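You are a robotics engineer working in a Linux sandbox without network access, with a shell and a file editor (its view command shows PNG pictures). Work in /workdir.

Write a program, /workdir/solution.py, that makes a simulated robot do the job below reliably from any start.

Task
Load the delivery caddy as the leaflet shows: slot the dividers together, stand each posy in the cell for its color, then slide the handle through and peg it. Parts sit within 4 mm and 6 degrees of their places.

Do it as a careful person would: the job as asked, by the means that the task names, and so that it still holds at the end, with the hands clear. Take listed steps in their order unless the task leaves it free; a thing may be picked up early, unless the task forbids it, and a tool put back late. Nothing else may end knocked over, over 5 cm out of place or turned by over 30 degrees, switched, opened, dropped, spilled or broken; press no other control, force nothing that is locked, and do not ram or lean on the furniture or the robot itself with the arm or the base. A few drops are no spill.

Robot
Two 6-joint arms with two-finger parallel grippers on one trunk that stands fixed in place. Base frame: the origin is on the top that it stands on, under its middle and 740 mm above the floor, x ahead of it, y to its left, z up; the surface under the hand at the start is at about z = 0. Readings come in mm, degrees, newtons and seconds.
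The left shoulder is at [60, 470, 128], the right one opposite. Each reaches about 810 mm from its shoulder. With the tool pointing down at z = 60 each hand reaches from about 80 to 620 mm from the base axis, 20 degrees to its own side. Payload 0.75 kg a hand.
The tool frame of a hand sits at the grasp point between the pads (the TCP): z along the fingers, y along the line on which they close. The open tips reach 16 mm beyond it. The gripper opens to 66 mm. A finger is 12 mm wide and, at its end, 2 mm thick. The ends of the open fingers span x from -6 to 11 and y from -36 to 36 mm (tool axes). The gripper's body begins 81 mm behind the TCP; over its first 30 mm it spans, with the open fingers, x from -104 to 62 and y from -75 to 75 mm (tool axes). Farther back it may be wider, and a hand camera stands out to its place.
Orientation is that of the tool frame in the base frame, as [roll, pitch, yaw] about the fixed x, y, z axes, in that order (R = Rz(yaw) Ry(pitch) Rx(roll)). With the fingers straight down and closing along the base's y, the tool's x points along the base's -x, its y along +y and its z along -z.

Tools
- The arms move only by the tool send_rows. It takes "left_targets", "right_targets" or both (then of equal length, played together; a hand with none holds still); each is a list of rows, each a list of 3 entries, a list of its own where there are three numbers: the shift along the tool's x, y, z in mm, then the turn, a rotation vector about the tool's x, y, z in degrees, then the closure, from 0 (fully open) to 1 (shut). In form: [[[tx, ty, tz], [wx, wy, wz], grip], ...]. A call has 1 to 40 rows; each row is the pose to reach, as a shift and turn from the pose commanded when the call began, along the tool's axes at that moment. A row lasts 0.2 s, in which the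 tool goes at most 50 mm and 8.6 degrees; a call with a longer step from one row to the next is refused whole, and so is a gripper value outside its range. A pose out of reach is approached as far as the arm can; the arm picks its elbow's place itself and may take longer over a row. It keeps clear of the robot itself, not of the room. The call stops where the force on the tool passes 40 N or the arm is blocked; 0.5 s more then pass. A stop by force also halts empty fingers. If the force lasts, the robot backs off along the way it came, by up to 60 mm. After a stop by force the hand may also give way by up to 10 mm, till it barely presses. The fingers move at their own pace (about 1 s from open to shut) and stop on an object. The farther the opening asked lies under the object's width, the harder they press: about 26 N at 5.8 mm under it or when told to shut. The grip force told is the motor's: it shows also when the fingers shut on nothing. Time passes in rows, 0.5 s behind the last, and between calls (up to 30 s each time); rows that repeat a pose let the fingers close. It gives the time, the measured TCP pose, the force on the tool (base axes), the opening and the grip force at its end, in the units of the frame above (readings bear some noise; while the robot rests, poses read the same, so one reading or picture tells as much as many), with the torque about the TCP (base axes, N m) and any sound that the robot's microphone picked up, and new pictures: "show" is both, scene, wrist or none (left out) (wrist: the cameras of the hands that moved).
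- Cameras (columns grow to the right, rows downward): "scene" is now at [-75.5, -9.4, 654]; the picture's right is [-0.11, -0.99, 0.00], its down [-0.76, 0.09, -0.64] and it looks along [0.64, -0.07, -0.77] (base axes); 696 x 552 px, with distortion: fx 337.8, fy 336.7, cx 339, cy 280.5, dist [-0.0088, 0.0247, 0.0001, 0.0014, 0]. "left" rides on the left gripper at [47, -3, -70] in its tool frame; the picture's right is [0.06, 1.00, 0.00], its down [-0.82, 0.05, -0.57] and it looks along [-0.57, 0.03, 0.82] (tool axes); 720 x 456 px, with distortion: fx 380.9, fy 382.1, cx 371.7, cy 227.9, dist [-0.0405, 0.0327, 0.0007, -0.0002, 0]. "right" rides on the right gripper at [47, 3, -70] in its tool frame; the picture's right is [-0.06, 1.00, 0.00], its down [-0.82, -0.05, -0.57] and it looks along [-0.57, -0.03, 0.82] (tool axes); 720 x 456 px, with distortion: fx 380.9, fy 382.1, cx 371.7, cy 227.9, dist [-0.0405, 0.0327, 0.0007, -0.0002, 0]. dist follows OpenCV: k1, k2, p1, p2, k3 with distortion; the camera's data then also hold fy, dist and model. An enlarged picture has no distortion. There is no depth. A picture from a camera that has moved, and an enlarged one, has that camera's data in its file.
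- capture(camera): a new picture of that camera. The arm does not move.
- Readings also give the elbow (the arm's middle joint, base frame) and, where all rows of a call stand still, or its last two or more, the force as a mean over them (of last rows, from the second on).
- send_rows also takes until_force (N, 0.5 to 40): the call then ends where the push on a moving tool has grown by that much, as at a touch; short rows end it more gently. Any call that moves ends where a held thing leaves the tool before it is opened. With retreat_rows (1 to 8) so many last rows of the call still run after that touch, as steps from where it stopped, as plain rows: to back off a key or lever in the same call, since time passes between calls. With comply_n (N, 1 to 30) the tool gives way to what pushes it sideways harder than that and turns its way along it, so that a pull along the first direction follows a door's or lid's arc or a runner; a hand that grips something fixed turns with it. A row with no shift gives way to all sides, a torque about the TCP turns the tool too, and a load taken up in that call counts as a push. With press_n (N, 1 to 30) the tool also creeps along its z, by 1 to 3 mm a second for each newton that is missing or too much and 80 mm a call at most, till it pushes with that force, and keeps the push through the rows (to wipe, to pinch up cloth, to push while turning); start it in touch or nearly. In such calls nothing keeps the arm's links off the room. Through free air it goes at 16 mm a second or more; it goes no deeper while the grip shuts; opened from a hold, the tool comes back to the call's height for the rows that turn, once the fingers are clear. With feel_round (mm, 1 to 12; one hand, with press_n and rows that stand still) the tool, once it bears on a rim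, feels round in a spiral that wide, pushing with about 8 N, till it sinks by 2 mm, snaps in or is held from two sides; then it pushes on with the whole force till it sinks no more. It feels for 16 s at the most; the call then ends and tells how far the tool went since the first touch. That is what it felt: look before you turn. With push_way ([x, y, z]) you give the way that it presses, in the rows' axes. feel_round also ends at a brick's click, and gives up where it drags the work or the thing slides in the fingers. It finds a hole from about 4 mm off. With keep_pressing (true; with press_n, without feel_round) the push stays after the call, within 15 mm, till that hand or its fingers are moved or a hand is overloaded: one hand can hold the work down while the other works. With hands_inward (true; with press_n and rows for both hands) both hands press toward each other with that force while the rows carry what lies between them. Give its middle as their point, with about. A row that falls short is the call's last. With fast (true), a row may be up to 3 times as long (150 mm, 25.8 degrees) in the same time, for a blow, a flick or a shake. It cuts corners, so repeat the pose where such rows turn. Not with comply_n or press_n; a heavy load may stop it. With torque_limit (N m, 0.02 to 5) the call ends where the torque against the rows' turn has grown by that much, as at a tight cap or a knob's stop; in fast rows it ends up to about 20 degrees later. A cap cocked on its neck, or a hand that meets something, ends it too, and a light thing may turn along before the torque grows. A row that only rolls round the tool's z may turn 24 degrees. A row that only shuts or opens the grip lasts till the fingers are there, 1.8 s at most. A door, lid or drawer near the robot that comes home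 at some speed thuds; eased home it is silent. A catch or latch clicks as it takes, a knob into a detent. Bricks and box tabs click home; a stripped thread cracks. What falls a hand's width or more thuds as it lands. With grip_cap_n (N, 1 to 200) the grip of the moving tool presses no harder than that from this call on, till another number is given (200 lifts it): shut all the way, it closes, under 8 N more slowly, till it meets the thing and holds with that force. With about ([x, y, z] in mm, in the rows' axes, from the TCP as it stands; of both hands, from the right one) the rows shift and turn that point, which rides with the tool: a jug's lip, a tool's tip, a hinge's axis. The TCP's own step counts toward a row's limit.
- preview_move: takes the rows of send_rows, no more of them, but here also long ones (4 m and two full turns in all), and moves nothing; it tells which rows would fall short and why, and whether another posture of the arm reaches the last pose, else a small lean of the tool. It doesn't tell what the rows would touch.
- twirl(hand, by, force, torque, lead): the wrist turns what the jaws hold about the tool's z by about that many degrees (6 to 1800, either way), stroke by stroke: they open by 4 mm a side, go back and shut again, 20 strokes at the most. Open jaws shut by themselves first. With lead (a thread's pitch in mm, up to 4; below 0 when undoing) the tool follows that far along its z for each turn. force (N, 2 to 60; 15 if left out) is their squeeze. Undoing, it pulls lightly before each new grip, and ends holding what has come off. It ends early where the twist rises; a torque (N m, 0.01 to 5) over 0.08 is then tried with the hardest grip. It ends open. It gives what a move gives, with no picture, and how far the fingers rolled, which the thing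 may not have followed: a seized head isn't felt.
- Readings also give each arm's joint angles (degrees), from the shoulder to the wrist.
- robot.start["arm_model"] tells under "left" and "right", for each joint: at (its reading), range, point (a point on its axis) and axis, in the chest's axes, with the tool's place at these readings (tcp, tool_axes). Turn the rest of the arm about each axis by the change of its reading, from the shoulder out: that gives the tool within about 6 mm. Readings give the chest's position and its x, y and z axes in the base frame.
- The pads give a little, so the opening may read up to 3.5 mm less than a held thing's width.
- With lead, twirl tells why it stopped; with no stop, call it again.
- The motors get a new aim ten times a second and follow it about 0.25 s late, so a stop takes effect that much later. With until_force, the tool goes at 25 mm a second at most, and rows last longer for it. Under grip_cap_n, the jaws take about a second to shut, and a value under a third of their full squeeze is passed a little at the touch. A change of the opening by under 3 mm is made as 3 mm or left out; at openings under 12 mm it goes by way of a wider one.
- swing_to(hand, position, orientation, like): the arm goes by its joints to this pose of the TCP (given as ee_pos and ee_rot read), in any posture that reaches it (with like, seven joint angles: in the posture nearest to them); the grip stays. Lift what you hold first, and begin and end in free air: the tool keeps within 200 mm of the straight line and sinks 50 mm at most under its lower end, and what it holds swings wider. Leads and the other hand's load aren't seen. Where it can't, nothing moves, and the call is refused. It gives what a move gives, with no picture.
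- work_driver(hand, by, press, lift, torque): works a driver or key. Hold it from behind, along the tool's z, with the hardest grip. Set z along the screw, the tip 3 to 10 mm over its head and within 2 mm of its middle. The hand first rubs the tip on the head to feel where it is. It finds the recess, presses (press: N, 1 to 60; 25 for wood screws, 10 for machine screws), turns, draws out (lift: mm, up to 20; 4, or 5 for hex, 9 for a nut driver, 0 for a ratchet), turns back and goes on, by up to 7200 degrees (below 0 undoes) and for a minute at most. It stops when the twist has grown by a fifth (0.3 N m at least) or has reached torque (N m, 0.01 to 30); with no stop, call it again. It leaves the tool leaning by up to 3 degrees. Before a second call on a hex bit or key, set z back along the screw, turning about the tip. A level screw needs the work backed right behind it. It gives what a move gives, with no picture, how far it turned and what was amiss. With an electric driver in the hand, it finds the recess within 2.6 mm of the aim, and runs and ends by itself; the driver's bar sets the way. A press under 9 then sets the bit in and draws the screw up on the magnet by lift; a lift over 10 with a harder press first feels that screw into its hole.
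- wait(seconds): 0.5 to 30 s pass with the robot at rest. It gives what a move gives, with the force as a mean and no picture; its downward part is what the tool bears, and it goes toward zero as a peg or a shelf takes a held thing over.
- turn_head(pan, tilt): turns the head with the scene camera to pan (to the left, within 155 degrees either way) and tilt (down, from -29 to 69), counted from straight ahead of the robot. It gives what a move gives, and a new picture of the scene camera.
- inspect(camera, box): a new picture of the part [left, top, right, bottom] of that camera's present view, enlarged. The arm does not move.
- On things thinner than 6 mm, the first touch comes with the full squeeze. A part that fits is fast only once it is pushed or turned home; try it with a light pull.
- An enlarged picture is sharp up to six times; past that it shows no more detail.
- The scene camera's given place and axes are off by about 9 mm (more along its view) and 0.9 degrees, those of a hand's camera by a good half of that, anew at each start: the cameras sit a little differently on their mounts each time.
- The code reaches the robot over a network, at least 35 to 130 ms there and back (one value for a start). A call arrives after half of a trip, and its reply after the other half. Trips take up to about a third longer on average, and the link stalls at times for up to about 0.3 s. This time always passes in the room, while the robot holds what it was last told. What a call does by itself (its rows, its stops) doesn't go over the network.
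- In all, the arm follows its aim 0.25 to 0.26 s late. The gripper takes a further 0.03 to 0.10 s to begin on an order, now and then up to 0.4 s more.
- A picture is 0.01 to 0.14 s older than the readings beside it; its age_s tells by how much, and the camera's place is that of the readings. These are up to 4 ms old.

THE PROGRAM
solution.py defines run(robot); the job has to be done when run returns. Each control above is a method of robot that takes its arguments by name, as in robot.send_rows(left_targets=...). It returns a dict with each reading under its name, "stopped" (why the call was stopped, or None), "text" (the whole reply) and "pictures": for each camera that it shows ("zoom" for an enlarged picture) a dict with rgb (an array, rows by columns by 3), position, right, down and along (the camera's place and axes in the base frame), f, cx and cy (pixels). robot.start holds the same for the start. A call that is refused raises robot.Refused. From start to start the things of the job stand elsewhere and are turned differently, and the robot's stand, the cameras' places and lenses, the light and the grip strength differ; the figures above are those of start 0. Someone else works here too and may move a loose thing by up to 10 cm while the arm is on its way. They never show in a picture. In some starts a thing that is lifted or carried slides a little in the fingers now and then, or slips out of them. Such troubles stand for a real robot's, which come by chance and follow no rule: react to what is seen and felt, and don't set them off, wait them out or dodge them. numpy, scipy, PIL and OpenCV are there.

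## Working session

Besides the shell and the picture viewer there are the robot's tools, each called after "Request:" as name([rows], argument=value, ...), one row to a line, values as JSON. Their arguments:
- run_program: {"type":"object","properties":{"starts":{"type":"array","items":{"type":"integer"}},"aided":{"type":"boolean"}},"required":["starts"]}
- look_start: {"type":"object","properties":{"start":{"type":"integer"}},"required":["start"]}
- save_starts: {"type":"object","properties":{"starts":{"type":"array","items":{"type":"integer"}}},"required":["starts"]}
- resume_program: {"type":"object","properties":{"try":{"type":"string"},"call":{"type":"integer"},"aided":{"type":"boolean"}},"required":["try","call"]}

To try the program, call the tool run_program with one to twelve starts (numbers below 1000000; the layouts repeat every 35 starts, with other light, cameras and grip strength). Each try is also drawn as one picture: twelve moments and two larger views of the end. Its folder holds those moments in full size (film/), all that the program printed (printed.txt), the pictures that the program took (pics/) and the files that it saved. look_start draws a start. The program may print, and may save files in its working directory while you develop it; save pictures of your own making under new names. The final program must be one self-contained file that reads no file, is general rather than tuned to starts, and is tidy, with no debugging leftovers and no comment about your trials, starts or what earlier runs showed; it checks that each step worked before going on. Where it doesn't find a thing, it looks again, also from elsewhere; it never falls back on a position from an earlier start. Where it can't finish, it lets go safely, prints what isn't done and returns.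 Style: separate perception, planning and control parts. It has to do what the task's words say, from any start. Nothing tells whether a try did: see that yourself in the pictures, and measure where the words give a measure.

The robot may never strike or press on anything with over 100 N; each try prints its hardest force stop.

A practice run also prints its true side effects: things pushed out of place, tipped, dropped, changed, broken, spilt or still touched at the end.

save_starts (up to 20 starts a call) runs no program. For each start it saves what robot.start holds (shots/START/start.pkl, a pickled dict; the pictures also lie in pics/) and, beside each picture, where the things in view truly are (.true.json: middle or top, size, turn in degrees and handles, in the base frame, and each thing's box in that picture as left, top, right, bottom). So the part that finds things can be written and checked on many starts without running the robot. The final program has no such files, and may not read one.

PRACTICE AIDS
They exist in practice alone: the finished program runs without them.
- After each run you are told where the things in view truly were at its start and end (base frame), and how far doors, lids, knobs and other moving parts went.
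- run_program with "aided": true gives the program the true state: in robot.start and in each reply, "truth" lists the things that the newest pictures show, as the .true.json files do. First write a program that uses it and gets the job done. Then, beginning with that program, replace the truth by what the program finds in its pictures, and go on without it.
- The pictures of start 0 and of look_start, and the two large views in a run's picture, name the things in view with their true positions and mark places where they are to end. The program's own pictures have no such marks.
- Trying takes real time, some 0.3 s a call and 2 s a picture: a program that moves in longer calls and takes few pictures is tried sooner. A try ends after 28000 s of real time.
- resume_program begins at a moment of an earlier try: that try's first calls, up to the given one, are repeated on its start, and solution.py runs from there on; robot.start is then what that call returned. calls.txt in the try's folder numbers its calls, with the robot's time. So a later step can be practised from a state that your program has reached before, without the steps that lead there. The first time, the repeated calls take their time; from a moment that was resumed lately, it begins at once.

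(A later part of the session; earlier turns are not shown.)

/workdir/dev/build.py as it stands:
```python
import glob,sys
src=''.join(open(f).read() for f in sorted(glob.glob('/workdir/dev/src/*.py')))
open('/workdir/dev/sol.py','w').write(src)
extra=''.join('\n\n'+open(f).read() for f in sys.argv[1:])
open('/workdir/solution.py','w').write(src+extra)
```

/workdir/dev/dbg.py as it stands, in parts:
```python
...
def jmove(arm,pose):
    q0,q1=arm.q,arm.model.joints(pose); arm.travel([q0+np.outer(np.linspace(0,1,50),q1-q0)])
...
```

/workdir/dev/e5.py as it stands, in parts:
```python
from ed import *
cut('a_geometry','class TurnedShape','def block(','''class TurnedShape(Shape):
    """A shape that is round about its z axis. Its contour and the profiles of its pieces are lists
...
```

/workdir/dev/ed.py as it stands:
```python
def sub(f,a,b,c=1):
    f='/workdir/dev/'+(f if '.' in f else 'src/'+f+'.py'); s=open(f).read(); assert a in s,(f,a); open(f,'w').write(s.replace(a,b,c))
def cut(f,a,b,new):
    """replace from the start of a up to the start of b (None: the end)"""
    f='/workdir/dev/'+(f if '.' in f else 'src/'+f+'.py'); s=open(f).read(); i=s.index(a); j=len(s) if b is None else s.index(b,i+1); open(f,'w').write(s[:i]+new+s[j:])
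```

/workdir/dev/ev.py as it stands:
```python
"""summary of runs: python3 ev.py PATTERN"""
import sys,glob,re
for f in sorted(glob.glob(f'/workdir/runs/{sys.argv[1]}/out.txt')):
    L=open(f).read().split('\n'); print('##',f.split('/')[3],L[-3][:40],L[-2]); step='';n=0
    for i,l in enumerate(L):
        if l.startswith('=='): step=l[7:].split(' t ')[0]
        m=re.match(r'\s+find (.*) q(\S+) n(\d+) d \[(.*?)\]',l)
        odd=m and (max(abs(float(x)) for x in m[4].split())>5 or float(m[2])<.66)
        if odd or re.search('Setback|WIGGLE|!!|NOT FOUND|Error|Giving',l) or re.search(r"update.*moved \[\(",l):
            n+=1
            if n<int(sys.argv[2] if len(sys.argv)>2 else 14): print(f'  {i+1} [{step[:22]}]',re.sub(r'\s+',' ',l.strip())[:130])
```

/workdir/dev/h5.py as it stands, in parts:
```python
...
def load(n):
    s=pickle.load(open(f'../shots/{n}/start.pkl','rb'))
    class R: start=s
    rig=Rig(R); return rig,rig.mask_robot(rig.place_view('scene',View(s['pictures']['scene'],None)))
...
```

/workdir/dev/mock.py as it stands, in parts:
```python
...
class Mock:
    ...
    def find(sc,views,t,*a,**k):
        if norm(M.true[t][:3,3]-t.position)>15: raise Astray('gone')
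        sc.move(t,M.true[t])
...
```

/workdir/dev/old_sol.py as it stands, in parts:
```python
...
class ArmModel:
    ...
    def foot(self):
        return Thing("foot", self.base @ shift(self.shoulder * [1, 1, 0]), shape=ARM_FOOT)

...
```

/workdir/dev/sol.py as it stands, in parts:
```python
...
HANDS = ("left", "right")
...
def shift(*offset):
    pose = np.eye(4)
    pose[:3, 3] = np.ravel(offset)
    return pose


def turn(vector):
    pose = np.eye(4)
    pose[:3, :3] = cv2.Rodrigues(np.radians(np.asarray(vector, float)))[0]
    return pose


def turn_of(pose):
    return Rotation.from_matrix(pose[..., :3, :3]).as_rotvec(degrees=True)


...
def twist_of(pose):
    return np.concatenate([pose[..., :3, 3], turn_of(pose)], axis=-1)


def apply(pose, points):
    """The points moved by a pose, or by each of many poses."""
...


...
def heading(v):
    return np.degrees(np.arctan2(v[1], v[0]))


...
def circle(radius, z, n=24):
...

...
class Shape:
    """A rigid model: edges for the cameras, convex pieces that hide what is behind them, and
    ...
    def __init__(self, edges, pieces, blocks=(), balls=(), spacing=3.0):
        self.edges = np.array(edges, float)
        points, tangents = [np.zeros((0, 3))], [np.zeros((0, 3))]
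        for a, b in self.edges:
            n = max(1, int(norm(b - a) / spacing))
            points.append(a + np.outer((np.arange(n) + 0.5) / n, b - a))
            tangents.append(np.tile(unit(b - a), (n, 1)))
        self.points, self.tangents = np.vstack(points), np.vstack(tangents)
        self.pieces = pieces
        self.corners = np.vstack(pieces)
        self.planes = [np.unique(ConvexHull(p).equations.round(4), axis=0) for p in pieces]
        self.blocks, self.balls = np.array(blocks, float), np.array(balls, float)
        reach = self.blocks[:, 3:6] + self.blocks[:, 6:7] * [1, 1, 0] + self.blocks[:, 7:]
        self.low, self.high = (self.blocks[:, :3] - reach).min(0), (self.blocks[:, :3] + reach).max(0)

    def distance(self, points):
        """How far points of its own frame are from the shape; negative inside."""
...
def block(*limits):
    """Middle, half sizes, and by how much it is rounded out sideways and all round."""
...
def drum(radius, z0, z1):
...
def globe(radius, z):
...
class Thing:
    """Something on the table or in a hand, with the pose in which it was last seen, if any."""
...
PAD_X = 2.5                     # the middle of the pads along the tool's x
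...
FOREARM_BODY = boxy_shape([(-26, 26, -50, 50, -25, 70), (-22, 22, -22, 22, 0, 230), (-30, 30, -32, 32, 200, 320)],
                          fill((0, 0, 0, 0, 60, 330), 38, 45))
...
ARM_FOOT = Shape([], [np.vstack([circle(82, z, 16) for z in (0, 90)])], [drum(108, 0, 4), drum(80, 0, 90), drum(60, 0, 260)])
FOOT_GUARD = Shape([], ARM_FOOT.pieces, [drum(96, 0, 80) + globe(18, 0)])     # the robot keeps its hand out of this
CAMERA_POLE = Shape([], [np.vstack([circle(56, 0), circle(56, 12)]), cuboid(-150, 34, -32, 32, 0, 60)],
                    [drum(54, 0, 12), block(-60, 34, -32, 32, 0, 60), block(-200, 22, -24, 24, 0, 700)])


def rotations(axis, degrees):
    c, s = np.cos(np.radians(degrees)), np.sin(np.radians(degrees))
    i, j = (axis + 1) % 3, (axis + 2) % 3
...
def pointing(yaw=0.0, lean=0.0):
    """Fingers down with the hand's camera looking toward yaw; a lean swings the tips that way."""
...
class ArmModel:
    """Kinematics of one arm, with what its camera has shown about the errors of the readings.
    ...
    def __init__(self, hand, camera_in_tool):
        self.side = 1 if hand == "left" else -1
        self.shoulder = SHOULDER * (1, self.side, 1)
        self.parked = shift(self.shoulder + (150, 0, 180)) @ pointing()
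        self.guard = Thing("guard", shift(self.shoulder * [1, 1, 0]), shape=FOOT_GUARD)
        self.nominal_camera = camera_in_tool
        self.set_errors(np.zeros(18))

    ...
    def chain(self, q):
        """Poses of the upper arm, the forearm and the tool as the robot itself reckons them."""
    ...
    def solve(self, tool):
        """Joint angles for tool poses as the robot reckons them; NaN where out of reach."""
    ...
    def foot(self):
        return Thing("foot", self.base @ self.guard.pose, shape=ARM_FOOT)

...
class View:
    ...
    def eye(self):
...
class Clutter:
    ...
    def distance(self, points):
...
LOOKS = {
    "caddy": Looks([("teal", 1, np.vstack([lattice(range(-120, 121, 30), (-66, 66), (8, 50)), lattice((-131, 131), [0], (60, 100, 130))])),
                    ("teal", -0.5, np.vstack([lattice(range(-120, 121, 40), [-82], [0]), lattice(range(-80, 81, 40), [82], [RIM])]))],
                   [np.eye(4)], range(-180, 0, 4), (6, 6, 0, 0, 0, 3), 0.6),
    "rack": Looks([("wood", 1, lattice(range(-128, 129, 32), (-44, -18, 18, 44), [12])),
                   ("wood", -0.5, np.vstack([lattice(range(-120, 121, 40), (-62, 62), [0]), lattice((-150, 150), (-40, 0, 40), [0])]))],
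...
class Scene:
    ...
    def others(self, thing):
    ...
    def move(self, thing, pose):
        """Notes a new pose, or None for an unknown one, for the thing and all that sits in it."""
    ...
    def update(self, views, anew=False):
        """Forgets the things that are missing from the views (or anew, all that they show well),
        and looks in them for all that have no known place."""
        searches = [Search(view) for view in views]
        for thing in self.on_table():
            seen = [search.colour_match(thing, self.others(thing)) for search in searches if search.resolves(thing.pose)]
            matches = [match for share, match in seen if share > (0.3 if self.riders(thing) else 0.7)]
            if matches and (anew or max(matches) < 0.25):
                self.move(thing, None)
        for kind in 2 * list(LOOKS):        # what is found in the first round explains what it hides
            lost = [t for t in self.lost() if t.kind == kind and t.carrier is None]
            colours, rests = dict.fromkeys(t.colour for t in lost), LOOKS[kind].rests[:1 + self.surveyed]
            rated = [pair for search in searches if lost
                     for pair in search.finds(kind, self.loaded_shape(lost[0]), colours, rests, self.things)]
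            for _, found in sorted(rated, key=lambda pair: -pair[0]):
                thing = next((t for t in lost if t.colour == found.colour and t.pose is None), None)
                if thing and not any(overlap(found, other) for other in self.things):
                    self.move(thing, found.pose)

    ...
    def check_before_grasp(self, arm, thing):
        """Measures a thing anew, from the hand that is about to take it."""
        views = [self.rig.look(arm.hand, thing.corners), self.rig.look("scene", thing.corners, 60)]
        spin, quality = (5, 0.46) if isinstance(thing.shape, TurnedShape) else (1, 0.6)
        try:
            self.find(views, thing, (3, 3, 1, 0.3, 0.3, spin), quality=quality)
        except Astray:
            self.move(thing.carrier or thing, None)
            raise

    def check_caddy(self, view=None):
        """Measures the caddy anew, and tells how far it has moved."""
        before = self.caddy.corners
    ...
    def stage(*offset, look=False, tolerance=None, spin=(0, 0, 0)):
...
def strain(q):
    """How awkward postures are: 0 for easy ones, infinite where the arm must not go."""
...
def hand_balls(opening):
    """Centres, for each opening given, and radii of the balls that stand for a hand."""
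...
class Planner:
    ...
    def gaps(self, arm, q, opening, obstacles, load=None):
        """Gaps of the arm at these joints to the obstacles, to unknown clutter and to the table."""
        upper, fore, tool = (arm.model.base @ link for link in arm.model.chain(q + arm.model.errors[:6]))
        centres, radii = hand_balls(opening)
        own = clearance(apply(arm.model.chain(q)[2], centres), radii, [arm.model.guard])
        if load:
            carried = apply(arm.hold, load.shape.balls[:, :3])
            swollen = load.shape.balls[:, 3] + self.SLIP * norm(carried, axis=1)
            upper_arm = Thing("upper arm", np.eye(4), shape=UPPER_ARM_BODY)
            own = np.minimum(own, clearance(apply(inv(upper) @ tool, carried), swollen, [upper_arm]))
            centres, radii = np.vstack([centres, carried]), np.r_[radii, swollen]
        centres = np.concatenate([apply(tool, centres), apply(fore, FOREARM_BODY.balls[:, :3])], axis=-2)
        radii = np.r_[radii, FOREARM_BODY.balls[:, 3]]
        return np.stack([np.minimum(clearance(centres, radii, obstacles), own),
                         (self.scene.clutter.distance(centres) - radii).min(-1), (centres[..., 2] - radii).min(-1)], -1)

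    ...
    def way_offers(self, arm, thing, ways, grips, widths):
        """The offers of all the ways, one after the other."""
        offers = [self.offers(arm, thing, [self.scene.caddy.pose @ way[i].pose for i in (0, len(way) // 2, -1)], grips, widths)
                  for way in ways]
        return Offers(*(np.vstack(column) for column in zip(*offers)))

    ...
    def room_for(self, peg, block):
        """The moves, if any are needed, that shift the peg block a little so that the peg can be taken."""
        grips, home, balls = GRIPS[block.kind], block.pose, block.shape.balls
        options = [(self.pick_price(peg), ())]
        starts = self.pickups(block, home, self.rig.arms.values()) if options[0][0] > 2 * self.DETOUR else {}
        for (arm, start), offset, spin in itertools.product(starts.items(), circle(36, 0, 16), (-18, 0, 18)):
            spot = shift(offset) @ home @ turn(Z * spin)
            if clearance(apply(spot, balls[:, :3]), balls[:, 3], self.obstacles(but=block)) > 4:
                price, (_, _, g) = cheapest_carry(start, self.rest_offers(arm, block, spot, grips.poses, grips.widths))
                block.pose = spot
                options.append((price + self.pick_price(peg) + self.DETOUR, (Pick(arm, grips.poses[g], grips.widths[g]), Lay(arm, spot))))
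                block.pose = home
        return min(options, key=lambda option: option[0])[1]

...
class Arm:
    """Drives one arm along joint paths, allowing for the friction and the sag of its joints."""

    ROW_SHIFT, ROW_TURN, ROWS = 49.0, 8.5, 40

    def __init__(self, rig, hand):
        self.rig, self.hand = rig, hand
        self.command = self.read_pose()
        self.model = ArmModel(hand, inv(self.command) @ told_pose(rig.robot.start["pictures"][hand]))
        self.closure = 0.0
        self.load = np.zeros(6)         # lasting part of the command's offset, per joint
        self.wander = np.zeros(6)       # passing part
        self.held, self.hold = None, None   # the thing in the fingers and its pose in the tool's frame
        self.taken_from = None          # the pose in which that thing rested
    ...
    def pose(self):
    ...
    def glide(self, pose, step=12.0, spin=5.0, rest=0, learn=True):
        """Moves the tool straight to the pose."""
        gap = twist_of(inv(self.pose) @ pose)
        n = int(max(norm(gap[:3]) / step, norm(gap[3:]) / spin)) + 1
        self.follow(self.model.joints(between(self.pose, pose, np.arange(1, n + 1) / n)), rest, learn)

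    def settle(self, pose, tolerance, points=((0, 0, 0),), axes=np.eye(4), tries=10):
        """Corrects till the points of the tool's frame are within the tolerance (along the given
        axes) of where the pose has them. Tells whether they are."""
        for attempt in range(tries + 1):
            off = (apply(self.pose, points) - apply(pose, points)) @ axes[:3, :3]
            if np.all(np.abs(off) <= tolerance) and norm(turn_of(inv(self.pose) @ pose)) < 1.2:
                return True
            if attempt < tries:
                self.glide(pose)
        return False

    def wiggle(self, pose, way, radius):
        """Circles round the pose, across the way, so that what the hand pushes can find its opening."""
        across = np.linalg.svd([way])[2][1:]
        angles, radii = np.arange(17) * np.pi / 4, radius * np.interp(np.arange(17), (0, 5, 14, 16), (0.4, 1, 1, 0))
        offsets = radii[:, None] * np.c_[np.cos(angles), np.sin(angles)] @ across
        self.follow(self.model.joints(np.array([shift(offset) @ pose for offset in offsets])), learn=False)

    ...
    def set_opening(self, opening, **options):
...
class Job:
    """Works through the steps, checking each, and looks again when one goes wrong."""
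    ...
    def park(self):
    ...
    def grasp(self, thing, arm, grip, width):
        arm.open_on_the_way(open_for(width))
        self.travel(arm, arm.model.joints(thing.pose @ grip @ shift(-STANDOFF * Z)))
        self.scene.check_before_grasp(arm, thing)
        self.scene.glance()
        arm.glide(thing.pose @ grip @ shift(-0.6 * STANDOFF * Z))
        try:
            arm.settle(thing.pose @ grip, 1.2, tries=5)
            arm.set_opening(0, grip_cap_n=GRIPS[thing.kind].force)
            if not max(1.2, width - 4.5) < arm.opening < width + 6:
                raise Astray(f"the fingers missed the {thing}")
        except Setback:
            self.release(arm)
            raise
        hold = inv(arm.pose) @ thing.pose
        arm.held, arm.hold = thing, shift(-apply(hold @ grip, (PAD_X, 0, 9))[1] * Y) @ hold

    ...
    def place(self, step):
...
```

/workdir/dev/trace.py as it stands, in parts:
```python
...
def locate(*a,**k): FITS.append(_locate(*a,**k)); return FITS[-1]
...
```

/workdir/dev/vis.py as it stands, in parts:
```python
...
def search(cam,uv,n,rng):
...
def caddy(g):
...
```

View /workdir/dev/m.png

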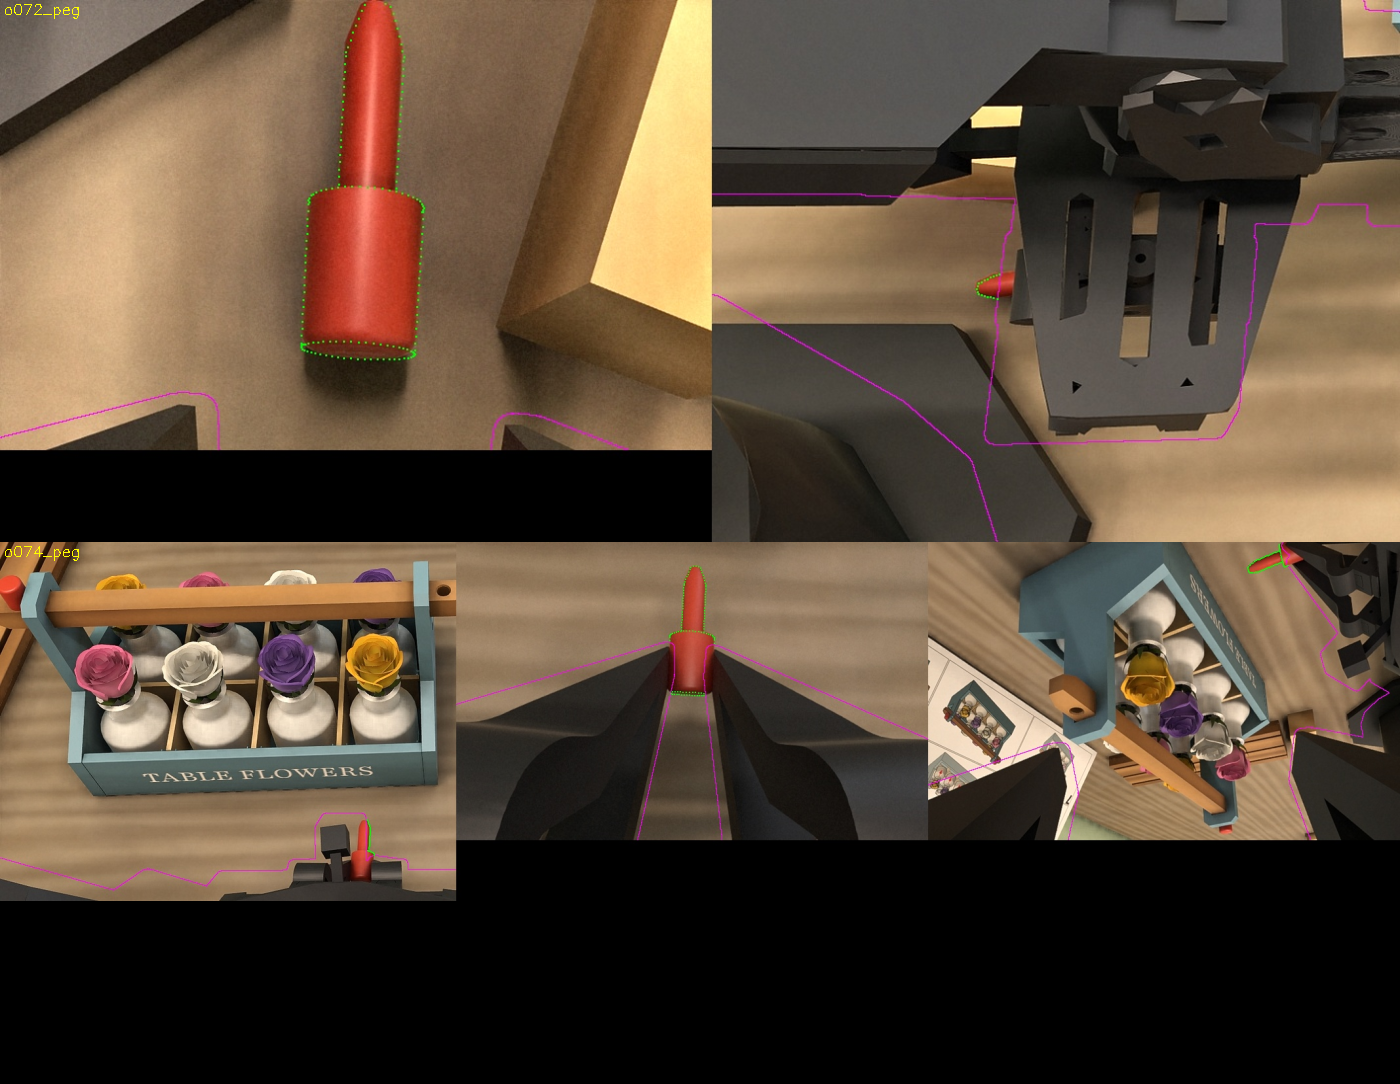

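```bash
cd /workdir/dev && cat > x4.py <<'E'
import re
def run(robot):
    job=Job(robot); rig=job.rig; rng=np.random.default_rng(2); out=[]
    for arm in job.arms:
      job.park(); s=arm.model.side
      jmove(arm,shift(300,s*200,200)@pointing()); arm.set_opening(33); n=0
      def probe(P):
        rows=[[t[:3].tolist(),t[3:].tolist(),.5] for t in twist_of(inv(arm.command)@P).round(3)]
        try: t=robot.preview_move(**{arm.hand+'_targets':rows})['text']
        except robot.Refused as e: t='REFUSED '+str(e)
        r=re.search(r'\(row (\d+): (.*?); short by (\S+) mm',t)
        return (int(r[1])-1,r[2],float(r[3])) if r else (None,t[:40],0)
      while n<200:
        az=s*rng.uniform(0,100); z=rng.choice([17,17,80,80,150,250]); R=pointing(rng.uniform(-180,180),rng.uniform(-45,70))@turn(X*rng.uniform(-20,20))
        at=lambda r:shift(apply(turn(Z*az),(r,0,z)))@R
        rs=np.linspace(270,10,27); P=np.array([at(r) for r in rs])
        if not np.isfinite(strain(arm.model.solve(P[:20]))).all(): continue
        n+=1; k,why,short=probe(P)
        if k: rs=np.r_[rs[:k],rs[k-1]-np.arange(1,11)]; k,why,short=probe(np.array([at(r) for r in rs]))
        out.append((arm.hand,at(rs[k if k is not None else -1]),why,short,k))
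    pickle.dump(out,open('prev.pkl','wb'))
E
python3 build.py dbg.py x4.py
```

```text
(no output)
```

Request:
run_program(starts=[145], aided=true)

```text
start 145: the program ran to its end; ended at 53 s after 698 calls; force stops 0; side effects: none; picture: runs/020_start145/film.png
truly, at the start (base frame, mm): delivery caddy middle [320.0, 158.0, 87.0], turned -88.0 degrees; long divider middle [394.0, 468.0, 28.0], turned -5.0 degrees; short divider middle [316.0, 439.0, 28.0], turned -5.0 degrees; short divider middle [465.0, 425.0, 28.0], turned -5.0 degrees; short divider middle [387.0, 397.0, 28.0], turned -5.0 degrees; table posy middle [454.0, -192.0, 62.0], turned -5.0 degrees; table posy middle [129.0, -5.0, 62.0], turned -104.0 degrees; table posy middle [473.0, 157.0, 62.0], turned -98.0 degrees; table posy middle [87.0, 104.0, 62.0], turned 127.0 degrees; table posy middle [127.0, -203.0, 62.0], turned 143.0 degrees; table posy middle [374.0, -85.0, 62.0], turned 180.0 degrees; table posy middle [249.0, -191.0, 62.0], turned -157.0 degrees; table posy middle [449.0, 2.0, 62.0], turned 16.0 degrees; handle bar middle [199.0, 104.0, 9.0], turned -92.0 degrees; handle peg middle [178.0, 402.0, 8.0], turned 7.0 degrees; handle peg middle [151.0, 352.0, 8.0], turned 98.0 degrees
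truly, at the end (base frame, mm): delivery caddy middle [320.0, 158.0, 87.0], turned -88.0 degrees; long divider middle [394.0, 468.0, 28.0], turned -5.0 degrees; short divider middle [316.0, 439.0, 28.0], turned -5.0 degrees; short divider middle [465.0, 425.0, 28.0], turned -5.0 degrees; short divider middle [387.0, 397.0, 28.0], turned -5.0 degrees; table posy middle [454.0, -192.0, 62.0], turned -5.0 degrees; table posy middle [129.0, -5.0, 62.0], turned -104.0 degrees; table posy middle [473.0, 157.0, 62.0], turned -98.0 degrees; table posy middle [87.0, 104.0, 62.0], turned 127.0 degrees; table posy middle [127.0, -203.0, 62.0], turned 143.0 degrees; table posy middle [374.0, -85.0, 62.0], turned 180.0 degrees; table posy middle [249.0, -191.0, 62.0], turned -157.0 degrees; table posy middle [449.0, 2.0, 62.0], turned 16.0 degrees; handle bar middle [199.0, 104.0, 9.0], turned -92.0 degrees; handle peg middle [178.0, 402.0, 8.0], turned 7.0 degrees; handle peg middle [151.0, 352.0, 8.0], turned 98.0 degrees
```

```bash
cd /workdir/dev && python3 build.py dbg.py; cat > q7.py <<'E'
from data import *
import collections
out=pickle.load(open(sorted(glob.glob('/workdir/runs/*/prev.pkl'))[-1],'rb')); print(collections.Counter((g,w[:45]) for g,P,w,sh,k in out))
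D=[(g,P) for g,P,w,sh,k in out if 'body' in w and k]; B=np.array([d[1] for d in D]); M={h:ArmModel(h,np.eye(4)) for h in HANDS}
c,r=hand_balls(33.); F=np.array([M[h].chain(M[h].solve(P))[1] for h,P in D]); C=np.concatenate([apply(B,c),apply(F,FOREARM_BODY.balls[:,:3])],1); r=np.r_[r,FOREARM_BODY.balls[:,3]]
d=CAMERA_POLE.distance(C.reshape(-1,3)).reshape(len(B),-1)-r; k=d.argmin(1); g=d.min(1); p=C[np.arange(len(B)),k]; print(np.nanpercentile(g,[0,5,25,50,75,95,100]))
for lo,hi in ((0,60),(60,120),(120,200),(200,600)):
    for a0,a1 in ((0,30),(30,60),(60,150)):
        az=abs(heading(p.T)); s=(p[:,2]>lo)&(p[:,2]<=hi)&(az>a0)&(az<=a1)
        if s.any(): print(lo,a0,s.sum(),np.percentile(g[s],[5,50,95]).round())
E
python3 q7.py
```

```text
Counter({('right', "the arm would meet the robot's body"): 146, ('left', "the arm would meet the robot's body"): 138, ('left', 'joint 6 at its end (1 is at the shoulder)'): 40, ('right', 'joint 6 at its end (1 is at the shoulder)'): 39, ('left', 'every row is in reach'): 21, ('right', 'every row is in reach'): 15, ('left', 'joint 5, 6 at its end (1 is at the shoulder)'): 1})
[-57.31 -37.17 -24.12 -11.37  -0.61   7.88  24.04]
0 0 9 [-6. -2.  2.]
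0 30 6 [-5.  0.  8.]
0 60 15 [-6.  5. 21.]
60 0 16 [-1.  4. 10.]
60 30 26 [-7. -0.  5.]
60 60 21 [-2.  2. 10.]
120 0 12 [-30. -19.  -8.]
120 30 30 [-28. -16.  -3.]
120 60 39 [-28. -13.  -1.]
200 0 18 [-36. -19.  -4.]
200 30 11 [-46. -25. -17.]
200 60 37 [-53. -24.  -4.]
```

```bash
cd /workdir/dev && cat > _e.py <<'E'
from ed import *
sub('a_geometry','self.edges = np.array(edges, float)','self.edges = np.reshape(edges, (-1, 2, 3)).astype(float)')
cut('c_robot','FOOT_GUARD = ','CAMERA_POLE','')
sub('c_robot','''block(-200, 22, -24, 24, 0, 700)])
''','''block(-200, 22, -24, 24, 0, 700)])
# Round its feet the robot refuses to put a hand, going by its own readings.
NO_GO = Shape([], ARM_FOOT.pieces, [block(60, 60, y, y, 0, 80) + drum(96, 0, 0) + globe(18, 0) for y in (470, -470)]
              + [block(-60, 34, -32, 32, 0, 60) + globe(12, 0), drum(66, 0, 20)])
''')
sub('c_robot','''        self.guard = Thing("guard", shift(self.shoulder * [1, 1, 0]), shape=FOOT_GUARD)
''','')
sub('c_robot','self.base @ self.guard.pose','self.base @ shift(self.shoulder * [1, 1, 0])')
sub('g_plan','[arm.model.guard]','[Thing("no go", np.eye(4), shape=NO_GO)]')
sub('g_plan','[self.scene.caddy.pose @ way[i].pose for i in (0, len(way) // 2, -1)]','[self.scene.caddy.pose @ stage.pose for stage in way[:-1:2] + way[-1:]]')
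sub('g_plan','circle(36, 0, 16)','circle(42, 0, 24)')
sub('h_control','''        """Moves the tool straight to the pose."""
        gap = twist_of(inv(self.pose) @ pose)
''','''        """Moves the tool straight to the pose; slowly near the shoulder, where the arm is stiff."""
        gap = twist_of(inv(self.pose) @ pose)
        step = min(step, max(2.5, (norm(pose[:2, 3] - self.model.shoulder[:2]) / 85) ** 2))
''')
cut('h_control','    def settle(self','    def wiggle','''    def settle(self, pose, tolerance, points, tries):
        """Corrects till the points of the tool's frame are within the tolerance of where the pose
        has them, or till the hand bears on something."""
        for _ in range(tries):
            off = np.abs(apply(self.pose, points) - apply(pose, points)).max()
            if off <= tolerance and norm(turn_of(inv(self.pose) @ pose)) < 1.2:
                return
            self.glide(pose)
            if norm(self.rig.readings[self.hand + "_wrist_force"]) > self.BEARING:
                return

''')
sub('h_control','''ROWS = 49.0, 8.5, 40
''','''ROWS = 49.0, 8.5, 40
    BEARING = 20.0              # a force, in newtons, that is more than the joints' friction
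''')
sub('i_job','arm.settle(thing.pose @ grip, 1.2, tries=5)','arm.settle(thing.pose @ grip, 1.2, [(PAD_X, 0, 9)], tries=5)')
sub('f_scene','''            self.move(thing.carrier or thing, None)
            raise
''','''            self.move(thing.carrier or thing, None)
            raise
        with suppress(Astray):      # the hand's own camera has the last word
            self.find(views[:1], thing, (1, 1, 1, 0.2, 0.2, spin / 3), scales=(1,))
''')
E
python3 _e.py; python3 build.py dbg.py; (python3 mock.py 0 5 12 17 4 2 11 33 34 0 1 3 6 7 8 9 10 13 > m1.txt & python3 mock.py 0 14 15 16 18 19 20 21 22 23 24 25 26 27 28 29 30 31 32 > m2.txt; wait); cat m1.txt m2.txt | sed 's/<The caddy is loaded.>/OK/' | awk '{printf "%s | ", $0}' | sed 's/\([LR] \)\{11\}/../g'; sed -n 205,222p ../runs/019_start178/out.txt | cut -c1-150
```

```text
Still running in the background as job /tmp/bash_jobs.1000/af1a319273fc (pid 6112).
```

```bash
cat /tmp/bash_jobs.1000/af1a319273fc/stdout | cut -c1-2500 | head -3; cd /workdir; grep -n -A3 "== the handle" runs/019_start178/out.txt | cut -c1-150
```

```text
5 L L L L L L L L (2s)R L L L (2s)R L L_R OK 1923 31s | 12 ..R_L (2s)L L L_R OK 1935 49s | 17 ..R (4s)L L L_R OK 1760 29s | 4 ..R (3s)L L L_R OK 1706 36s | 2 L L L L L L L L (3s)R R L R_L (3s)L_L L L_R OK 2179 57s | 11 ..R R L L_R OK 1946 41s | 33 ..R (2s)R L L_R OK 1920 35s | 34 ..R (4s)R L L_R OK 1846 35s | 0 ..R (3s)R L L_R OK 1833 29s | 1 ..R (3s)R L R OK 1674 21s | 3 ..R (5s)L_L_L L R OK 1946 50s | 6 ..R (2s)R_L L R OK 1758 34s | 7 L L L L R L L R (2s)R R R R (3s)L L R OK 1699 19s | 8 L L L L R R R R (2s)R R R R (3s)L_L L R OK 1731 30s | 9 ..R (3s)L_R L L_R OK 1957 35s | 10 ..R R L L_R OK 1816 26s | 13 ..L (3s)R L L_R OK 1749 28s | 14 L L L L L R L R (2s)L R L R (4s)R L L_R OK 1900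 34s | 15 ..R (3s)R L L_R OK 1906 31s | 16 ..R (3s)R L L_R OK 1817 32s | 18 ..R (3s)L_L L R OK 1875 29s | 19 ..R (3s)L L L_R OK 1853 31s | 20 ..R (2s)L L R_R OK 1801 30s | 21 ..R (6s)L L L_R OK 1797 33s | 22 L L L L R R R R (2s)R R L R (5s)L_R L L_R OK 1897 42s | 23 ..R (5s)R L R OK 1749 25s | 24 ..R (4s)L L R OK 1795 40s | 25 ..R (3s)L L R OK 1680 26s | 26 ..R (3s)L L L_R OK 1774 28s | 27 ..R (4s)L_L L R OK 1703 31s | 28 L L L L R R R R (3s)R L R R (2s)L L R OK 1719 21s | 29 L L L L R R R_L R R R R R (2s)R L R OK 1815 22s | 30 ..R R L L_R OK 1804 27s | 31 ..R R L L_R OK 1837 25s | 32 L Lh L L R R R R R R R R (3s)L L L_R OK 1893 28s | Traceback (most recent call last):
  File "solution.py", line 2121, in run
    try: _run(robot)
204:== the handle t 635.7 real 772 call 458
205-Traceback (most recent call last):
206-  File "solution.py", line 2121, in run
207-    try: _run(robot)
```

```bash
cd /workdir/dev && cat > _e.py <<'E'
from ed import *
sub('f_scene','''        """Forgets the things that are missing from the views (or anew, all that they show well),
        and looks in them for all that have no known place."""''','''        """Forgets the things whose colours (or anew, whose edges) are missing from the views, and
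        looks in them for all that have no known place."""''')
sub('f_scene','''            if matches and (anew or max(matches) < 0.25):
                self.move(thing, None)
''','''            if matches and max(matches) < 0.25:
                self.move(thing, None)
            elif matches and anew:
                fit = locate(views, thing.shape, thing.pose, LOOKS[thing.kind].spread, self.others(thing))
                self.move(thing, fit.pose if fit.merit > LOOKS[thing.kind].quality else None)
''')
sub('ev.py',"float(m[2])<.66","float(m[2])<.6")
E
python3 _e.py; python3 build.py dbg.py trace.py
```

```text
(no output)
```

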